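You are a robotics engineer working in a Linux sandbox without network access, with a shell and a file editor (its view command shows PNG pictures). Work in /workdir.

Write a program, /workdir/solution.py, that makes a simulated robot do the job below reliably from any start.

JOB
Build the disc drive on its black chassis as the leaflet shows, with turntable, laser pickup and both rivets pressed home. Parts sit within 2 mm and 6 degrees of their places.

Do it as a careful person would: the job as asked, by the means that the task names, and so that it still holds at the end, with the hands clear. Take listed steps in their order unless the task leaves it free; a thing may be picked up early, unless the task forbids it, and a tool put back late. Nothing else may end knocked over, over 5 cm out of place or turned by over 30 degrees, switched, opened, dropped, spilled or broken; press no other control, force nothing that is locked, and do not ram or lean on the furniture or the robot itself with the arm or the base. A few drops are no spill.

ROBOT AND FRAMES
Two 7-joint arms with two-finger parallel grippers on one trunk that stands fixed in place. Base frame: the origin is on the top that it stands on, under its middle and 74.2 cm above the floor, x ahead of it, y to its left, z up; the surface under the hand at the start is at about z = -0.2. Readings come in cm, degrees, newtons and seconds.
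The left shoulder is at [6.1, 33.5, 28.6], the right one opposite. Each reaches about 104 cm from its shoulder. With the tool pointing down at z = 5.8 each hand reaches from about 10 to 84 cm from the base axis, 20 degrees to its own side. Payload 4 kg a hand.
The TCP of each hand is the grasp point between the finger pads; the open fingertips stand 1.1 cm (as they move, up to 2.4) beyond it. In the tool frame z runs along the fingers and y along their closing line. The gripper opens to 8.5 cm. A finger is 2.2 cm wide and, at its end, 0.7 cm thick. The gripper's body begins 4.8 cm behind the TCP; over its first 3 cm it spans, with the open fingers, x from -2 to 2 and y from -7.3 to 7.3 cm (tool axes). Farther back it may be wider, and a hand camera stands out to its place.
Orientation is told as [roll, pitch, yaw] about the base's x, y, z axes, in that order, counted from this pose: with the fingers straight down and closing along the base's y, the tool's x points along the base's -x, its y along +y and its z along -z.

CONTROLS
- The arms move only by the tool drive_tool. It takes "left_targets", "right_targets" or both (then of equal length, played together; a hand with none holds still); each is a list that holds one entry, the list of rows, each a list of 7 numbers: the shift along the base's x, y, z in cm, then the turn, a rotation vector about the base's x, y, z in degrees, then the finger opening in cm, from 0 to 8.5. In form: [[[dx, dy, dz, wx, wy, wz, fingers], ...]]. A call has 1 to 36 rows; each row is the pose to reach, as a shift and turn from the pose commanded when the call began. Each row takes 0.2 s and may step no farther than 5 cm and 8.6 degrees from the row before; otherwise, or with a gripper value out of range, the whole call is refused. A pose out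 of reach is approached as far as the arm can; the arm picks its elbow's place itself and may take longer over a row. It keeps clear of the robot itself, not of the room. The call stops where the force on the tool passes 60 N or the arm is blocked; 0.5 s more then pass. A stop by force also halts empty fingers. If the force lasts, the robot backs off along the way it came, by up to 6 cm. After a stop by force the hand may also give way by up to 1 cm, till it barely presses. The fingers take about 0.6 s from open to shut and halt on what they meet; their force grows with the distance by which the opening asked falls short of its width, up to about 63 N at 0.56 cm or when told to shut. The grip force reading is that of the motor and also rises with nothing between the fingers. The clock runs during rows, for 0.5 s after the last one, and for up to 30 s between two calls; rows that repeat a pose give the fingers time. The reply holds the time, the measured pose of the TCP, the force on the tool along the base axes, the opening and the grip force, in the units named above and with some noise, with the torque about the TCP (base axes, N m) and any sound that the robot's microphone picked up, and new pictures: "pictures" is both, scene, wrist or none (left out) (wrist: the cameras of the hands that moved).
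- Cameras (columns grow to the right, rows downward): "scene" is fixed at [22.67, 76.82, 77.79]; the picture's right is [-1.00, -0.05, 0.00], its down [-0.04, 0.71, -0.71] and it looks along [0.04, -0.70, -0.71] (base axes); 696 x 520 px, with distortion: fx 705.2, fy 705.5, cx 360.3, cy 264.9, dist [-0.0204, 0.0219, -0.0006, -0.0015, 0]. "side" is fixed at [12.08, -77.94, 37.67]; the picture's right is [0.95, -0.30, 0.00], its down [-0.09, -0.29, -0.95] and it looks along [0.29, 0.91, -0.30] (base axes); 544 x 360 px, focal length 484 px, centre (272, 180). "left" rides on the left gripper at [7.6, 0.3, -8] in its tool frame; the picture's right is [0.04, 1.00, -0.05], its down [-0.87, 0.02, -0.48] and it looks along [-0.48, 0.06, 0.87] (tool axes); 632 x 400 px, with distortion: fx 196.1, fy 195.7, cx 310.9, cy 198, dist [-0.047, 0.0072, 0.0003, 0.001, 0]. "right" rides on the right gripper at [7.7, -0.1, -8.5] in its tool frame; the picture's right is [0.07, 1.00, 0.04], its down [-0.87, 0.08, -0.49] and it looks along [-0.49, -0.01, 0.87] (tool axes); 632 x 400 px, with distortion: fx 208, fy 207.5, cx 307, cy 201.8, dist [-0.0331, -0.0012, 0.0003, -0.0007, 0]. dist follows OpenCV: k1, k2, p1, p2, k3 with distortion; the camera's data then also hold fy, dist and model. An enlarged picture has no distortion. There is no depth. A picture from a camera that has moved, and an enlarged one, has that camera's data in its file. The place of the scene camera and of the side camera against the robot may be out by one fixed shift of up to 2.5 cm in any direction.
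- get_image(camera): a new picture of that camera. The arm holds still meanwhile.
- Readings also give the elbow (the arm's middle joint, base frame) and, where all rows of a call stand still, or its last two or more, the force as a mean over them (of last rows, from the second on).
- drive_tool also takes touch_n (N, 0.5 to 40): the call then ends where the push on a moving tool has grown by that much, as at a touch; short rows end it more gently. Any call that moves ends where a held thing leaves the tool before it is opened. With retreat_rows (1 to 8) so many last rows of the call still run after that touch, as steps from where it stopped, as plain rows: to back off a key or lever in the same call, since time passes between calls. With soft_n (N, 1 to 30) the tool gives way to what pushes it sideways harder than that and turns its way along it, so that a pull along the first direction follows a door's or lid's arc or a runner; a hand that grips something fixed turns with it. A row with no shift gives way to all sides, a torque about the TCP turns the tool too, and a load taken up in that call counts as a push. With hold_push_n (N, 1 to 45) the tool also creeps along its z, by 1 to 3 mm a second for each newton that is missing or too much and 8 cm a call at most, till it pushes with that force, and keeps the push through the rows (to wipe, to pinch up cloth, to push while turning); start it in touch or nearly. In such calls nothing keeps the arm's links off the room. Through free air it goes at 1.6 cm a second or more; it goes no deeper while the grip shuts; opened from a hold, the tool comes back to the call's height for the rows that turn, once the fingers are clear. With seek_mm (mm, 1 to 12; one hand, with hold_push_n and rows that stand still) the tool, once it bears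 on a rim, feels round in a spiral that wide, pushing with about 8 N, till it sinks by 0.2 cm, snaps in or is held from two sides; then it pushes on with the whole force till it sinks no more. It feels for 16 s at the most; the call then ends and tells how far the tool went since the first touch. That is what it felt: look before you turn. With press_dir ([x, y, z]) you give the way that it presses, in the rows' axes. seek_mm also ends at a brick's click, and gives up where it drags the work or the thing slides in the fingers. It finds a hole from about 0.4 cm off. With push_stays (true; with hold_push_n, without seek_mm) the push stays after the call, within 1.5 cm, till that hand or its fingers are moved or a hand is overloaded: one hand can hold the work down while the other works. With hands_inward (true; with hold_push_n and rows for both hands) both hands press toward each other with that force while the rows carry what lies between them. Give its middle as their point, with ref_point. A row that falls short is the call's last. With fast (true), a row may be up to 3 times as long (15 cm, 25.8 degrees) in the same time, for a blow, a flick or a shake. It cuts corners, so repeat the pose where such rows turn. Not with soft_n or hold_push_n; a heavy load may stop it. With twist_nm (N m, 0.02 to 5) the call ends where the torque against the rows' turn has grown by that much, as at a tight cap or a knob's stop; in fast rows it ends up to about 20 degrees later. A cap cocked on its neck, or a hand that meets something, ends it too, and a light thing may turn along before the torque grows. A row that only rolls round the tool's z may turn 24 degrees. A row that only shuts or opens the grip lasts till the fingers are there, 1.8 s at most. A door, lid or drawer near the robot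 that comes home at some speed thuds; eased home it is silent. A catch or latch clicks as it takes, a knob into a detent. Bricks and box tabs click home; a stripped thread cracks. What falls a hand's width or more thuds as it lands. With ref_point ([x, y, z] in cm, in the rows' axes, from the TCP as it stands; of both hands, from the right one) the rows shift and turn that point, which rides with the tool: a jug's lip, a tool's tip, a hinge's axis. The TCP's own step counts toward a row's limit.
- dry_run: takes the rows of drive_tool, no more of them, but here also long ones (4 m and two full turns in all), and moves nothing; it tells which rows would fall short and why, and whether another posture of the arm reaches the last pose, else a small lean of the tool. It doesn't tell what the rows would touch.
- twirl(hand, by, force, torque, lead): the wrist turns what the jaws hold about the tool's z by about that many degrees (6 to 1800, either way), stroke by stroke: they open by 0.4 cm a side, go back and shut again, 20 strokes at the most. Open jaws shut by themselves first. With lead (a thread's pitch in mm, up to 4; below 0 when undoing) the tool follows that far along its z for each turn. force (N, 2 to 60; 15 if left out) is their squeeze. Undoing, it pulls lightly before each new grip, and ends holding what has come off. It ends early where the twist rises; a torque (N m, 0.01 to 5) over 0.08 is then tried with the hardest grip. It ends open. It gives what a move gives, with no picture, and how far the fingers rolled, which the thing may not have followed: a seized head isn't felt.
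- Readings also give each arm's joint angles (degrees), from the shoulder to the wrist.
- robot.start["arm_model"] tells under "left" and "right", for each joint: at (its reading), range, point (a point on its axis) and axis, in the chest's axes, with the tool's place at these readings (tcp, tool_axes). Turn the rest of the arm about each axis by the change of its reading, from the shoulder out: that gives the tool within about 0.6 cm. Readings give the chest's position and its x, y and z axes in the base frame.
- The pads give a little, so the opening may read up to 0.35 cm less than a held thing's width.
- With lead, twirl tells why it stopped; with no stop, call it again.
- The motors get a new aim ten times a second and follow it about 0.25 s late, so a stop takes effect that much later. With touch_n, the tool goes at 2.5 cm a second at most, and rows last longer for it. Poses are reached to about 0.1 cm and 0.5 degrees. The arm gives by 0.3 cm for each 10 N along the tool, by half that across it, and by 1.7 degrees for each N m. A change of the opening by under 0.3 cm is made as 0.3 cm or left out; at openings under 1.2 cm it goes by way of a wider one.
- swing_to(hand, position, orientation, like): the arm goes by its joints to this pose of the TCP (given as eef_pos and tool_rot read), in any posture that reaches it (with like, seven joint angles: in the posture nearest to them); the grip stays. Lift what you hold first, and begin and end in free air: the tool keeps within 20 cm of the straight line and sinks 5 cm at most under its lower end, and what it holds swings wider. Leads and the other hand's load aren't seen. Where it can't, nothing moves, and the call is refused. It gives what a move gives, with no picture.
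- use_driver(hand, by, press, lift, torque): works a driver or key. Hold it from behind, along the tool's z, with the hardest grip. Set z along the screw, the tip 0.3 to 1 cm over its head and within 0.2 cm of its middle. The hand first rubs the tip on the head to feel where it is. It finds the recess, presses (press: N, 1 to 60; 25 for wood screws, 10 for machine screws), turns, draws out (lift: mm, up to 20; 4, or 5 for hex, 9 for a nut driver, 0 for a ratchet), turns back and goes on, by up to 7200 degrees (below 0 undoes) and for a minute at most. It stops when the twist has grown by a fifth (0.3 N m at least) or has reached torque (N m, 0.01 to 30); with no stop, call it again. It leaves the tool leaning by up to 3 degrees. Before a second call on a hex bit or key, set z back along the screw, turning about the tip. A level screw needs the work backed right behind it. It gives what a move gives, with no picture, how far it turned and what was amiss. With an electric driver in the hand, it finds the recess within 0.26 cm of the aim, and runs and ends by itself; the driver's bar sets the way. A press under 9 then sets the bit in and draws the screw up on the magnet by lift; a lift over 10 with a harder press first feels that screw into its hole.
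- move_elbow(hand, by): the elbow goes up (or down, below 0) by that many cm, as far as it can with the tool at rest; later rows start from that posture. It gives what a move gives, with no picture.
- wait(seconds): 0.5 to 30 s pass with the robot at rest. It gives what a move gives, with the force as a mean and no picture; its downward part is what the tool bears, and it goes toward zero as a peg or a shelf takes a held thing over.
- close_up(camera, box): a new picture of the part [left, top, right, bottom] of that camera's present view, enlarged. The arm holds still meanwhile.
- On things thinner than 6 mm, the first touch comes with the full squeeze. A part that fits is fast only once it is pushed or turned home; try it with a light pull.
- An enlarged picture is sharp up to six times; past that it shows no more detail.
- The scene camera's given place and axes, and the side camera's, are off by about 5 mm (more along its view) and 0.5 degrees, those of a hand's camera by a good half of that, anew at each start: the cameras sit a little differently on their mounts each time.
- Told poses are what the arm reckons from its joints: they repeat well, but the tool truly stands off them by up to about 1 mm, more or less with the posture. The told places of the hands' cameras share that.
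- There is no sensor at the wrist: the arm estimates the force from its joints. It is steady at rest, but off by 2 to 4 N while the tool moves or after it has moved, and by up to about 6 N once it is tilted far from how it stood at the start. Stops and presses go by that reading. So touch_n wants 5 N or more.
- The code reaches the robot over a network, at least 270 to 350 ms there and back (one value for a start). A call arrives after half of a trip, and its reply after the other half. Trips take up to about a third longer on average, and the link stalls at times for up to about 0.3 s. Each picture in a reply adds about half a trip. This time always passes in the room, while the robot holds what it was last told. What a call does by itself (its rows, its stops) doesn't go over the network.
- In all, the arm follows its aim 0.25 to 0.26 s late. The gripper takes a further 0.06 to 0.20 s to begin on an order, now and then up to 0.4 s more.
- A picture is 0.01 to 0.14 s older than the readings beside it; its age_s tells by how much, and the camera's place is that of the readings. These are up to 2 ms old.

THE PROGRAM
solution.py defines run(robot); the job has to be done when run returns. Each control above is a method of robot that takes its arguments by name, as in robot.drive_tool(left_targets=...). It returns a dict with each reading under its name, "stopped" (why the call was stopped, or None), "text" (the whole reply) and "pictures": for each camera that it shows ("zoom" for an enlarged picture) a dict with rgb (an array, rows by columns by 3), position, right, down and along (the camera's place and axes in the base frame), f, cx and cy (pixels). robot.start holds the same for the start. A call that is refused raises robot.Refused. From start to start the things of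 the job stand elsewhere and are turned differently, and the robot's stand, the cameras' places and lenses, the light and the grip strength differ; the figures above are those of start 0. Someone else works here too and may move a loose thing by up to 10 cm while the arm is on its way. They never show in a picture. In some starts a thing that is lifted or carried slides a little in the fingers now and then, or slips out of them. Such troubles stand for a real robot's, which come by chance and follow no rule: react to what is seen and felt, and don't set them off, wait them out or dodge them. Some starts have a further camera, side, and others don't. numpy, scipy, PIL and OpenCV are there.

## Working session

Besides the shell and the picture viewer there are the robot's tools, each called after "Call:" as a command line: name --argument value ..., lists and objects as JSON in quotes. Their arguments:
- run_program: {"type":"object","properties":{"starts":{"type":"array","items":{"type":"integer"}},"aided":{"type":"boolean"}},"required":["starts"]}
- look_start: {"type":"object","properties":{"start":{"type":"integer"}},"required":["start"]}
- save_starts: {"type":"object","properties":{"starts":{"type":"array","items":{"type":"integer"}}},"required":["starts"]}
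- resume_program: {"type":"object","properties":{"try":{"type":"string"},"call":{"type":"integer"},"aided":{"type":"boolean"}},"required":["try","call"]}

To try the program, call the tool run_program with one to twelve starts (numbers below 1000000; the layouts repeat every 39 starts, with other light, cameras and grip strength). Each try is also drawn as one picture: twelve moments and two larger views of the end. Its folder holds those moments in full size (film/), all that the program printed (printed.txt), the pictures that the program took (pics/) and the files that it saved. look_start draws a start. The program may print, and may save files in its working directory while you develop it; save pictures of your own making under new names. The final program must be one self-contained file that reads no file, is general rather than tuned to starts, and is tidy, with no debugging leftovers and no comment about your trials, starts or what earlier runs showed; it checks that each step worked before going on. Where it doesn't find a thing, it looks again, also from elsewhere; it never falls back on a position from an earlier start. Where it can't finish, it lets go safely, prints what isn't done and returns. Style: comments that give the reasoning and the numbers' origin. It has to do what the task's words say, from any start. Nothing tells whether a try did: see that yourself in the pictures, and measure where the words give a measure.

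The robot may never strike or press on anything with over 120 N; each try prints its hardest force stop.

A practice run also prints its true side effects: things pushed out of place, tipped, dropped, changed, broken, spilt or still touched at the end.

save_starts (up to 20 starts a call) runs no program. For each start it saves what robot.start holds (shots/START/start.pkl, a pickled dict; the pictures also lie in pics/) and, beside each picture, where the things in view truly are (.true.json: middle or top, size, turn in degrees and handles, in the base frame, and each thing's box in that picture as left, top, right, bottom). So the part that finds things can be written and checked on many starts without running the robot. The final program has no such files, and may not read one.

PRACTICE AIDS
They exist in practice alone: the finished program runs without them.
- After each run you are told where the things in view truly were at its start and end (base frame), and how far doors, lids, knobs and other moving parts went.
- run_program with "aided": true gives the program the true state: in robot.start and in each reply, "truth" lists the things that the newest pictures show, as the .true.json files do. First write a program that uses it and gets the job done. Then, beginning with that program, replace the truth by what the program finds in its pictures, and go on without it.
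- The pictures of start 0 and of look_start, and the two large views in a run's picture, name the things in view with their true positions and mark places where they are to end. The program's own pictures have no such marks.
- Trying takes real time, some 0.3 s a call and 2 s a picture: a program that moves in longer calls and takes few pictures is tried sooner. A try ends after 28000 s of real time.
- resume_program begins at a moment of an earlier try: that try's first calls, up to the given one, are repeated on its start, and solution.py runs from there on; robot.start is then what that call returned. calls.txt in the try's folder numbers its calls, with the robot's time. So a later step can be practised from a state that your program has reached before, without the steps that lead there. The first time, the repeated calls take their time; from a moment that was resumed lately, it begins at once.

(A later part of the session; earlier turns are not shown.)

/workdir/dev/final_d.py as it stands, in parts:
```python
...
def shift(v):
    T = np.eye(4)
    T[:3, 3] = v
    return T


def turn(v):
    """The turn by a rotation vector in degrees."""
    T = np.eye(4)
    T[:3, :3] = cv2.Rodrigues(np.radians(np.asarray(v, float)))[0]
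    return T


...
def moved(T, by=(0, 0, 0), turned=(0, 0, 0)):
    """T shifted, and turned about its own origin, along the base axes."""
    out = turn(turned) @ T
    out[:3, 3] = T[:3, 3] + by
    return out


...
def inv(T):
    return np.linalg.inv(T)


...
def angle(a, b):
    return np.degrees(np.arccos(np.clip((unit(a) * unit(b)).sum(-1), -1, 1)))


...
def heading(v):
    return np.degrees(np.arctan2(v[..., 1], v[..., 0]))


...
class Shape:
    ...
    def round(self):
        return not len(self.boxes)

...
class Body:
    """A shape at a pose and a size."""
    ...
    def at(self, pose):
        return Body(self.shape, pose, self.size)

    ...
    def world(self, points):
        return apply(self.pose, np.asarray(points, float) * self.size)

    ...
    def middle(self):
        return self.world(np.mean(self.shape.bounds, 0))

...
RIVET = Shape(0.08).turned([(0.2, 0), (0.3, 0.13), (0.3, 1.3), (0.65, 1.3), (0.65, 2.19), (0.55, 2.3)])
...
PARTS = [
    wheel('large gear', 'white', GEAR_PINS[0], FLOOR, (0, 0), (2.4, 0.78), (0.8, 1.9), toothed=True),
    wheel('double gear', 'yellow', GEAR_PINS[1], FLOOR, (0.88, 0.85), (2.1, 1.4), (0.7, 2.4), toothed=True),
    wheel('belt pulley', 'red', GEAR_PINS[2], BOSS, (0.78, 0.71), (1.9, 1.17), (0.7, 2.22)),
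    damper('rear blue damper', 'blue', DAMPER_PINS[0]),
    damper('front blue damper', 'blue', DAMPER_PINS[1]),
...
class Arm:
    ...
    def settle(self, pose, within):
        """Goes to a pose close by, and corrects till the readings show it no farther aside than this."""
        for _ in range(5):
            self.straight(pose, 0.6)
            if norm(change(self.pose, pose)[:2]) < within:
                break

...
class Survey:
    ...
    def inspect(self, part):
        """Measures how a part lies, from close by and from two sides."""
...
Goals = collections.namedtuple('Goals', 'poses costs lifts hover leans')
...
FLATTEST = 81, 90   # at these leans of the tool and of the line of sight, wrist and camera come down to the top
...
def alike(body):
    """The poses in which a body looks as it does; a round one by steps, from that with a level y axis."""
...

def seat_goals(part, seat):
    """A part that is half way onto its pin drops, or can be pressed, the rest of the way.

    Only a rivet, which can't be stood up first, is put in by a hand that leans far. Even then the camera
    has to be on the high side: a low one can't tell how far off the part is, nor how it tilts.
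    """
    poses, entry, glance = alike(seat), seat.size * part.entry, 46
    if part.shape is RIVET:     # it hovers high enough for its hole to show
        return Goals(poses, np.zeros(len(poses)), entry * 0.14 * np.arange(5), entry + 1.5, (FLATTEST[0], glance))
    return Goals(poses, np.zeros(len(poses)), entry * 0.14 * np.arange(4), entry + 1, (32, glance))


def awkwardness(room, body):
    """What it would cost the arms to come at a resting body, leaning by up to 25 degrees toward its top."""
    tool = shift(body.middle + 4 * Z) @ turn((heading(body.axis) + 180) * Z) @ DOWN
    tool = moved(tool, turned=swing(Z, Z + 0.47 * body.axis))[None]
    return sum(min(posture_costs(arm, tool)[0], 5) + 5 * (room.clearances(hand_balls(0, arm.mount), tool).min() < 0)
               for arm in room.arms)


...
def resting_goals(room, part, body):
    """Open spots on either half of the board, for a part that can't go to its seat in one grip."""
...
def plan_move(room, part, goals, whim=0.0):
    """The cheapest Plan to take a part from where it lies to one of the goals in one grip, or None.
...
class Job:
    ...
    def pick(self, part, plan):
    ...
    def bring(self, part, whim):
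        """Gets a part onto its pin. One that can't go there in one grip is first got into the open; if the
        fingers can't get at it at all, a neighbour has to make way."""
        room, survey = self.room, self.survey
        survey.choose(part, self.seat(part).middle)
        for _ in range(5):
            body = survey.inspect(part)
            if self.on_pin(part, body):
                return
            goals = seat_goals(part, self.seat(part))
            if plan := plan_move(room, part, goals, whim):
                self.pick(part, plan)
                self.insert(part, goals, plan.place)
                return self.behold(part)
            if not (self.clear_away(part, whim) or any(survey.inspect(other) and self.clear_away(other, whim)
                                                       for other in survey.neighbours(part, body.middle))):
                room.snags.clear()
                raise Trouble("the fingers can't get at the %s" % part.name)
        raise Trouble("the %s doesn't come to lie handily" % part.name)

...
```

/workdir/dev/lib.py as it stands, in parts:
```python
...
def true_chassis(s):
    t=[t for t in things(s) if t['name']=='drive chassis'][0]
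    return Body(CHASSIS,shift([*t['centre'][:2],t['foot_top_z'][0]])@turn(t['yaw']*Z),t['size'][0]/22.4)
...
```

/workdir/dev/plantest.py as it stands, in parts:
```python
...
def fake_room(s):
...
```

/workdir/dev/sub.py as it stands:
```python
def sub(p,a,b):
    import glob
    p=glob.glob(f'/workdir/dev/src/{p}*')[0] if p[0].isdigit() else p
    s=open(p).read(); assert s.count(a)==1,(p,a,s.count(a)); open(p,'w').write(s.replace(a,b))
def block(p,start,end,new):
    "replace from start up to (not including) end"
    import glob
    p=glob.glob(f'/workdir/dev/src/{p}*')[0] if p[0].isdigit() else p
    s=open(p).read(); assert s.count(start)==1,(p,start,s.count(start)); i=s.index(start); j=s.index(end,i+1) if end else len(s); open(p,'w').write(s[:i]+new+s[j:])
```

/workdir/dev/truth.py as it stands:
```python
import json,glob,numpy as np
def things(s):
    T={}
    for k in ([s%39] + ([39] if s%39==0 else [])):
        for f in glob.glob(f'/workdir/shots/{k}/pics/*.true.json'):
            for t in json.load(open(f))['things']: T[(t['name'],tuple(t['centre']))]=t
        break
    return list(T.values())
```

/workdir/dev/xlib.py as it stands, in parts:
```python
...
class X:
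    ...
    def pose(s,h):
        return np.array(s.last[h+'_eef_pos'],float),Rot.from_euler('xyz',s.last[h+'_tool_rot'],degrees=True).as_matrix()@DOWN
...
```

```bash
cd /workdir && cat dev/plantest.py | head -14; sed -n 1,20p dev/mc.py; sed -n '/^== rear rivet 0/,$p' runs/047_start335/log.txt | grep "^grounded\|^chassis" | head -8; grep "^lay_out" runs/047_start335/log.txt;  sed -n '/^== rear rivet 1/,$p' runs/047_start335/log.txt | grep "^  #" | head -16 | cut -c1-140
```

```text
exec(open('dev/lib.py').read())
def kind(p): return {'damper':'rubber damper','rivet':'push rivet','turntable':'disc turntable'}.get(p.name.split()[-1],p.name)
class Rb: pass
def fake_room(s):
    rb=Rb(); rb.start=pickle.load(open(f'shots/{s}/start.pkl','rb')); room=Room(rb); ch=true_chassis(s); lay_out(room,ch)
    room.things['leaflet']=Body(LEAFLET_BULK,behind_board(room)@shift((5,0,0)))
    for a in room.arms: a.pose=a.command=a.park
    T=things(s)
    for part in PARTS:
        c=[t for t in T if t['name']==kind(part)]
        if not c: continue
        t=c[0]; T.remove(t); b=Body(part.shape,turn(t['yaw']*Z)@turn(t['tilt']*Y),ch.size); b=b.at(moved(b.pose,t['centre']-b.middle))
        lv=min((room.table,ch.pose[2,3]),key=lambda l:abs(l-b.lowest)); room.things[part]=b.at(moved(b.pose,(lv-b.lowest)*Z))
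    return room,ch
# Monte Carlo: a part falls anywhere in a stable pose; can the planner get it to its seat?   mc.py SEED N [regex]
import sys; A=sys.argv[1:]; sys.argv=['x','']
exec(open('dev/plantest.py').read())
from scipy.spatial import ConvexHull
import re
def com(sh):
    lo,hi=sh.bounds; p=lo+np.random.default_rng(0).random((40000,3))*(hi-lo); c=p[sh.distance(p)<0].mean(0)
    return c*(0,0,1) if sh.round else c
def settle(b):
    "rolls down the support function"
    V=np.concatenate(b.shape.pieces)-com(b.shape); d=-b.pose[2,:3].copy(); h=lambda d:(V@d.T).max(0); d0=d.copy()
    for st in (.06,.02,.004):
        for _ in range(300):
            u=unit(np.cross(d,(.3,.5,.81))); v=np.cross(d,u); C=unit(d+st*circle(48)@np.array([u,v])); i=h(C).argmin()
            if h(C)[i]>=h(d)-1e-5: break
            d=C[i]
    return b.at(shift(b.middle)@turn(swing(b.pose[:3,:3]@d,-Z))@shift(-b.middle)@b.pose)
rng=np.random.default_rng(int(A[0]))
for n in range(int(A[1])):
    s=int(rng.integers(39))
grounded [0.02, -0.01, 0.11, 0.74, -1.39, -0.23]
grounded [-0.01, -0.0, 0.11, 1.37, 0.8, 0.07]
grounded [0.02, 0.02, 0.17, 1.82, 1.05, -0.32]
grounded [0.01, 0.01, 0.09, 0.91, 0.52, -0.15]
grounded [-0.0, -0.01, 0.19, 2.0, 1.15, -0.16]
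grounded [0.01, 0.01, 0.11, 1.33, 0.76, -0.21]
chassis 0.66 287.09 [0.06, -0.09, -0.0, 0.0, -0.01, 0.04]
chassis 0.67 298.88 [-0.0, 0.03, 0.02, -0.0, -0.01, -0.02]
lay_out [29.57, -16.77, 0.6] -95.49 0.95 [0.0, 0.0, 0.0, 0.0, -0.0, -0.0] [1.0, 1.0, 1.0]
lay_out [29.99, -16.87, 0.74] -95.6 0.94 [-0.05, 0.25, 0.33, -0.14, -0.19, 0.04] [1.0, 1.03, 1.09]
lay_out [29.99, -16.87, 0.74] -95.6 0.94 [-0.03, 0.2, 0.26, -0.06, -0.05, 0.08] [1.0, 1.06, 1.12]
  #486 935/993s l drive 6  [30.07, -13.68, 25.33] [-0.2, -0.1, 119.9] F [-1.7, 1.6, 0.2] w 8.48 0.0 q [64, 31, 3, 73, -1, 75, -1]  
  #488 938/996s l drive 5  [28.76, 5.36, 13.29] [-0.2, 0.0, 119.9] F [-0.5, 1.2, 0.8] w 8.48 0.0 q [52, 20, 2, 117, -1, 41, 11]  
  #490 941/999s l drive 3  [28.79, 9.61, 10.78] [11.4, 18.8, 122.0] F [0.0, 0.7, -2.9] w 8.48 0.1 q [1, 22, -32, 137, -30, 13, 58]  
  #492 947/1006s l drive 1  [28.8, 9.61, 10.78] [11.5, 18.7, 122.0] F [0.1, 0.7, -2.8] w 2.2 0.1 q [1, 22, -32, 137, -30, 13, 58]  
  #493 949/1008s l drive 5  [30.59, -0.05, 5.54] [-0.3, -13.8, 119.8] F [-1.7, 1.9, -0.1] w 2.2 0.1 q [58, 42, 6, 97, -3, 53, 9]  
  #495 952/1010s l drive 8 {'touch_n': 7} [30.51, -0.05, 3.24] [-0.1, -13.6, 119.8] F [-2.0, 1.7, 0.5] w 2.2 0.1 q [58, 44, 6, 98, -3, 50, 9
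  #496 954/1011s l drive 1  [30.54, -0.03, 3.27] [0.4, -13.5, 119.7] F [-2.0, 1.5, 0.2] w 1.21 19.0 q [57, 44, 5, 98, -3, 50, 9]  
  #498 956/1014s l drive 3  [30.53, -0.01, 5.77] [0.3, -13.5, 119.6] F [-0.8, 1.7, 0.8] w 1.21 18.9 q [57, 41, 5, 98, -3, 53, 9]  
  #499 959/1016s l drive 11  [34.03, -9.34, 10.14] [24.7, 39.1, 94.6] F [1.6, 2.6, -2.4] w 1.21 18.6 q [5, 53, -41, 102, -24, 33, 82]  
  #500 961/1018s l move_ 1 {'by': 5.463761443974263} [34.01, -9.38, 10.15] [24.8, 39.1, 94.6] F [2.9, 2.4, -2.0] w 1.21 18.6 q [23, 45, -10,
  #501 964/1021s l drive 10  [35.77, -15.61, 9.98] [0.7, 78.1, 64.9] F [4.1, 3.3, -3.0] w 1.21 19.0 q [7, 70, -29, 96, -68, 55, 156]  
  #502 966/1022s l move_ 1 {'by': 4.332911262481517} [35.69, -15.62, 9.96] [0.8, 77.9, 64.9] F [4.4, 2.3, -4.7] w 1.21 18.6 q [22, 65, -6, 9
  #506 970/1029s l drive 3  [35.77, -15.67, 8.56] [0.8, 77.9, 65.0] F [3.9, 2.2, -3.9] w 1.21 18.9 q [22, 67, -6, 95, -83, 73, 161]  
  #507 974/1045s l drive 36 {'touch_n': 7} [35.77, -15.68, 8.51] [-0.1, 78.5, 63.9] F [4.2, 2.5, -3.2] w 1.21 18.3 q [22, 67, -6, 95, -83, 7
  #509 977/1061s l drive 7 {'touch_n': 14} [35.83, -15.67, 8.5] [-1.6, 78.3, 62.6] F [4.5, 2.5, -3.3] w 1.21 18.2 q [21, 67, -6, 95, -83, 73
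  #510 979/1066s l drive 3  [35.79, -15.64, 9.73] [0.7, 78.1, 64.9] F [4.0, 1.9, -3.5] w 1.21 18.7 q [21, 66, -7, 96, -83, 73, 161]  
```

```bash
cd /workdir; cat > dev/margin.py <<'EOF'
# feasibility margins of the direct rivet grip: margin.py K(11|12) layouts...
import sys; B=sys.argv[1:]; sys.argv=['x','0','0']
exec(open('dev/mc.py').read())
k=int(B[0])
for s in map(int,B[1:]):
    room,ch=fake_room(s); part=PARTS[k]
    seat=lambda p:Body(p.shape,ch.pose@shift(np.multiply(p.seat,ch.size)),ch.size)
    for p in PARTS[:k]: room.things[p]=seat(p)
    for p in PARTS[k+1:]: room.things.pop(p,None)
    b=Body(RIVET,turn(90*Y),ch.size); room.things[part]=b.at(moved(b.pose,ch.world((-18,0,0))-(*b.middle[:2],b.lowest)))
    p=plan_move(room,part,resting_goals(room,part,room.things[part])); b0=room.things[part]; b0=b0.at(p.place.pose@inv(p.pick.pose)@b0.pose); room.arm=p.arm
    st='L%d s%.2f %s: '%(s,ch.size,part.name)
    for tilt,sink in ((90,0),(90,.06),(92,0),(92,.06),(88,0),(88,.06)):
        b=Body(RIVET,turn(heading(b0.axis)*Z)@turn(tilt*Y),ch.size); room.things[part]=b.at(moved(b.pose,np.r_[b0.middle[:2],ch.pose[2,3]-sink]-(*b.middle[:2],b.lowest)))
        p=plan_move(room,part,seat_goals(part,seat(part)))
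        st+='(%d,%.2f) '%(tilt,sink)+('%s c%.0f %.0f/%.0f/%.2f | '%(p.arm.side[0],p.cost,angle(p.pick.pose[:3,2],-Z),angle(p.place.pose[:3,2],-Z),p.place.lift) if p else 'NONE | ')
    print(st,flush=True)
EOF
python3 - <<'EOF'
exec(open('dev/lib.py').read())
o=[]
for s in range(39):
    try: o.append((round(true_chassis(s).size,3),s))
    except IndexError: pass
print(sorted(o)[:12])
EOF
```

```text
[(0.924, 24), (0.929, 33), (0.938, 4), (0.942, 27), (0.946, 1), (0.946, 23), (0.951, 5), (0.96, 30), (0.964, 26), (0.964, 35), (0.969, 32), (0.973, 38)]
```

```bash
cd /workdir && (OMP_NUM_THREADS=1 timeout 560 python3 dev/margin.py 11 24 33 23 4 0 > /tmp/a.txt 2>&1 &) ; sleep 3; OMP_NUM_THREADS=1 timeout 560 python3 dev/margin.py 12 24 33 23 4 0 > /tmp/b.txt 2>&1; sleep 5; cat /tmp/a.txt /tmp/b.txt
```

```text
L24 s0.92 rear rivet: (90,0.00) r c21 12/78/0.67 | (90,0.06) r c22 12/78/0.67 | (92,0.00) r c22 14/78/0.67 | (92,0.06) r c25 14/78/0.50 | (88,0.00) r c20 10/78/0.50 | (88,0.06) r c21 10/78/0.67 | 
L33 s0.93 rear rivet: (90,0.00) r c22 12/78/0.68 | (90,0.06) r c25 12/78/0.68 | (92,0.00) r c25 14/78/0.68 | (92,0.06) r c26 14/78/0.68 | (88,0.00) r c20 10/78/0.51 | (88,0.06) r c22 10/78/0.68 | 
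L23 s0.95 rear rivet: (90,0.00) r c28 24/66/0.69 | (90,0.06) NONE | (92,0.00) l c30 20/72/0.69 | (92,0.06) NONE | (88,0.00) l c25 16/72/0.69 | (88,0.06) r c28 22/66/0.69 | 
L4 s0.94 rear rivet: (90,0.00) r c21 12/78/0.68 | (90,0.06) r c22 12/78/0.68 | (92,0.00) r c22 14/78/0.68 | (92,0.06) r c24 14/78/0.68 | (88,0.00) r c20 10/78/0.68 | (88,0.06) r c21 10/78/0.68 | 
L24 s0.92 front rivet: (90,0.00) l c23 12/78/0.50 | (90,0.06) l c24 12/78/0.67 | (92,0.00) l c24 14/78/0.67 | (92,0.06) l c27 14/78/0.50 | (88,0.00) l c21 10/78/0.34 | (88,0.06) l c23 10/78/0.50 | 
L33 s0.93 front rivet: (90,0.00) l c24 12/78/0.68 | (90,0.06) l c27 12/78/0.51 | (92,0.00) l c26 14/78/0.51 | (92,0.06) l c28 14/78/0.68 | (88,0.00) l c22 10/78/0.51 | (88,0.06) l c23 10/78/0.51 | 
L23 s0.95 front rivet: (90,0.00) l c22 12/78/0.69 | (90,0.06) l c24 12/78/0.69 | (92,0.00) l c23 14/78/0.69 | (92,0.06) l c25 14/78/0.69 | (88,0.00) l c20 10/78/0.52 | (88,0.06) l c22 10/78/0.52 | 
L4 s0.94 front rivet: (90,0.00) l c23 12/78/0.51 | (90,0.06) l c24 12/78/0.68 | (92,0.00) l c24 14/78/0.68 | (92,0.06) l c27 14/78/0.51 | (88,0.00) l c21 10/78/0.34 | (88,0.06) l c23 10/78/0.34 | 
L0 s1.08 front rivet: (90,0.00) r c19 12/78/0.39 | (90,0.06) r c20 12/78/0.39 | (92,0.00) r c20 14/78/0.39 | (92,0.06) r c21 14/78/0.59 | (88,0.00) r c18 10/78/0.39 | (88,0.06) r c18 10/78/0.39 | 
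```

```bash
cd /workdir && python3 - <<'EOF'
exec(open('dev/sub.py').read())
block('80','def seat_goals(','def awkwardness','''def seat_goals(part, seat, choosy):
    """A part that is half way onto its pin drops, or can be pressed, the rest of the way.

    Only a rivet, which can't be stood up first, is put in by a hand that leans far. While one can be
    choosy, its camera stays on the high side: a low one tells badly how far off the part is and how it tilts.
    """
    poses, entry, leans = alike(seat), seat.size * part.entry, (32, 46)
    if part.shape is RIVET:     # it hovers high enough for its hole to show
        leans = (FLATTEST[0], leans[1]) if choosy else FLATTEST
        return Goals(poses, np.zeros(len(poses)), entry * 0.14 * np.arange(5), entry + 1.5, leans)
    return Goals(poses, np.zeros(len(poses)), entry * 0.14 * np.arange(4), entry + 1, leans)


''')
sub('90','''        for _ in range(5):
            body = survey.inspect(part)''','''        for moves in range(5):
            body = survey.inspect(part)''')
sub('90',"goals = seat_goals(part, self.seat(part))","goals = seat_goals(part, self.seat(part), choosy=moves < 2)")
s=open('dev/margin.py').read()
s=s.replace("((90,0),(90,.06),(92,0),(92,.06),(88,0),(88,.06))","((92,.06),)").replace("p=plan_move(room,part,seat_goals(part,seat(part)))","p=plan_move(room,part,seat_goals(part,seat(part),True))\n        if not p: st+='LOOSE '; p=plan_move(room,part,seat_goals(part,seat(part),False))").replace("    room,ch=fake_room(s); part=PARTS[k]","    try: room,ch=fake_room(s); part=PARTS[k]\n    except IndexError: continue")
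open('dev/margin.py','w').write(s)
EOF
sed -i 's/seat_goals(part,seat(part))/seat_goals(part,seat(part),j<2)/' dev/mc2.py dev/mc3.py
(OMP_NUM_THREADS=1 timeout 560 python3 dev/margin.py 11 $(seq 0 38) > /tmp/a.txt 2>&1 &) ; sleep 3; OMP_NUM_THREADS=1 timeout 560 python3 dev/margin.py 12 $(seq 0 38) > /tmp/b.txt 2>&1; sleep 8; cat /tmp/a.txt /tmp/b.txt | sed 's/rivet: (92,0.06)//; s/ |//' | paste - - - 
```

```text
L0 s1.08 rear  r c22 20/72/0.78 	L1 s0.95 rear  r c25 14/78/0.69 	L2 s0.99 rear  r c23 14/78/0.72 
L3 s1.00 rear  l c26 14/78/0.73 	L4 s0.94 rear  r c24 14/78/0.68 	L5 s0.95 rear  r c24 14/78/0.69 
L6 s1.00 rear  r c23 14/78/0.72 	L7 s1.05 rear  r c23 20/72/0.77 	L8 s1.04 rear  r c23 20/72/0.76 
L9 s1.01 rear  r c24 20/72/0.73 	L10 s0.99 rear  r c23 14/78/0.72 	L11 s1.01 rear  r c25 20/72/0.73 
L12 s0.98 rear  r c24 14/78/0.72 	L14 s1.04 rear  r c24 20/72/0.76 	L15 s1.07 rear  r c22 20/72/0.78 
L16 s1.04 rear  r c23 20/72/0.76 	L17 s1.05 rear  r c21 14/78/0.76 	L18 s0.99 rear  r c24 14/78/0.72 
L20 s1.00 rear  r c25 20/72/0.73 	L21 s1.08 rear  r c22 20/72/0.79 	L22 s1.03 rear  r c24 20/72/0.75 
L23 s0.95 rear rivet: LOOSE (92,0.06) NONE 	L24 s0.92 rear  r c25 14/78/0.50 	L25 s1.06 rear  r c24 20/72/0.77 
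L26 s0.96 rear  r c25 14/78/0.70 	L27 s0.94 rear  r c24 14/78/0.69 	L28 s1.04 rear  r c23 20/72/0.75 
L29 s1.00 rear  r c23 14/78/0.73 	L30 s0.96 rear  r c25 14/78/0.70 	L31 s1.03 rear  r c22 14/78/0.75 
L32 s0.97 rear  r c25 14/78/0.71 	L33 s0.93 rear  r c26 14/78/0.68 	L34 s0.98 rear  r c25 14/78/0.72 
L35 s0.96 rear  r c24 14/78/0.70 	L36 s1.02 rear  r c23 14/78/0.74 	L37 s1.08 rear  r c21 14/78/0.79 
L38 s0.97 rear  r c24 14/78/0.71 	L0 s1.08 front  r c21 14/78/0.59 	L1 s0.95 front  l c26 14/78/0.69 
L2 s0.99 front  l c26 14/78/0.72 	L3 s1.00 front rivet: LOOSE (92,0.06) NONE 	L4 s0.94 front  l c27 14/78/0.51 
L5 s0.95 front  l c25 14/78/0.69 	L6 s1.00 front  l c26 14/78/0.72 	L7 s1.05 front  l c23 14/78/0.77 
L8 s1.04 front  r c27 20/72/0.76 	L9 s1.01 front  r c28 20/72/0.73 	L10 s0.99 front  l c26 14/78/0.72 
L11 s1.01 front  l c25 14/78/0.73 	L12 s0.98 front  r c28 20/72/0.72 	L14 s1.04 front  l c23 14/78/0.76 
L15 s1.07 front  r c25 20/72/0.78 	L16 s1.04 front  l c23 14/78/0.76 	L17 s1.05 front  l c23 14/78/0.57 
L18 s0.99 front  r c28 20/72/0.72 	L20 s1.00 front  l c27 20/72/0.73 	L21 s1.08 front  r c23 20/72/0.79 
L22 s1.03 front  r c23 14/78/0.75 	L23 s0.95 front  l c25 14/78/0.69 	L24 s0.92 front  l c27 14/78/0.50 
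L25 s1.06 front  l c26 20/72/0.77 	L26 s0.96 front  l c26 14/78/0.70 	L27 s0.94 front rivet: LOOSE (92,0.06) NONE 
L28 s1.04 front  l c23 14/78/0.75 	L29 s1.00 front  l c26 14/78/0.73 	L30 s0.96 front  r c25 14/78/0.70 
L31 s1.03 front  l c27 20/72/0.75 	L32 s0.97 front  l c26 14/78/0.71 	L33 s0.93 front  l c28 14/78/0.68 
L34 s0.98 front  l c27 14/78/0.72 	L35 s0.96 front rivet: LOOSE (92,0.06) NONE 	L36 s1.02 front  l c24 14/78/0.74 
L37 s1.08 front  r c26 26/66/0.79 	L38 s0.97 front  l c24 14/78/0.71 	
```

```bash
cd /workdir && ls dev dev/src && wc -l dev/src/*.py solution.py && cat dev/final.sh && cat dev/margin.py
```

```text
dev:
build.sh
cal.pkl
cal.py
ch.pkl
chz.py
crop.py
det.py
detsum.py
ends.py
final.sh
final_a.py
final_b.py
final_c.py
final_d.py
holefit.py
holes.pkl
holes.py
holeview.py
ins
joints.py
kin0.py
lg
lib.py
logmont.py
margin.py
mc.py
mc2.py
mc3.py
mont.py
near.py
parshapes.py
pics.py
plantest.py
presses.py
rawpics.py
resume.py
riv
riv2
rivaim.py
rv.pkl
rv.py
rvc.py
rvf.py
rvv.py
seg
shapefit.py
span
src
src_018
src_019b
src_031
src_032
src_033
src_037
src_038
sub.py
sum.py
t.py
t2.py
trace.py
truth.py
x1.py
x2.py
x_fd.py
x_grip.py
x_ins.py
x_jam.py
x_look.py
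x_tru.py
x_unl.py
xlib.py

dev/src:
00_head.py
10_shape.py
20_parts.py
30_vision.py
40_arm.py
50_room.py
60_setup.py
70_survey.py
80_plan.py
90_job.py
    88 dev/src/00_head.py
   181 dev/src/10_shape.py
   159 dev/src/20_parts.py
   298 dev/src/30_vision.py
   263 dev/src/40_arm.py
   150 dev/src/50_room.py
   131 dev/src/60_setup.py
   204 dev/src/70_survey.py
   211 dev/src/80_plan.py
   443 dev/src/90_job.py
  2094 solution.py
  4222 total
#!/bin/sh
cd /workdir && cat dev/src/*.py | grep -v -E '^\s*\[?(dbg|show)\(' > solution.py && python3 -c "import ast;ast.parse(open('solution.py').read())" && grep -n "dbg\|show(" solution.py; wc solution.py; python3 -m pyflakes solution.py 2>&1 | head
# feasibility margins of the direct rivet grip: margin.py K(11|12) layouts...
import sys; B=sys.argv[1:]; sys.argv=['x','0','0']
exec(open('dev/mc.py').read())
k=int(B[0])
for s in map(int,B[1:]):
    try: room,ch=fake_room(s); part=PARTS[k]
    except IndexError: continue
    seat=lambda p:Body(p.shape,ch.pose@shift(np.multiply(p.seat,ch.size)),ch.size)
    for p in PARTS[:k]: room.things[p]=seat(p)
    for p in PARTS[k+1:]: room.things.pop(p,None)
    b=Body(RIVET,turn(90*Y),ch.size); room.things[part]=b.at(moved(b.pose,ch.world((-18,0,0))-(*b.middle[:2],b.lowest)))
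    p=plan_move(room,part,resting_goals(room,part,room.things[part])); b0=room.things[part]; b0=b0.at(p.place.pose@inv(p.pick.pose)@b0.pose); room.arm=p.arm
    st='L%d s%.2f %s: '%(s,ch.size,part.name)
    for tilt,sink in ((92,.06),):
        b=Body(RIVET,turn(heading(b0.axis)*Z)@turn(tilt*Y),ch.size); room.things[part]=b.at(moved(b.pose,np.r_[b0.middle[:2],ch.pose[2,3]-sink]-(*b.middle[:2],b.lowest)))
        p=plan_move(room,part,seat_goals(part,seat(part),True))
        if not p: st+='LOOSE '; p=plan_move(room,part,seat_goals(part,seat(part),False))
        st+='(%d,%.2f) '%(tilt,sink)+('%s c%.0f %.0f/%.0f/%.2f | '%(p.arm.side[0],p.cost,angle(p.pick.pose[:3,2],-Z),angle(p.place.pose[:3,2],-Z),p.place.lift) if p else 'NONE | ')
    print(st,flush=True)
```

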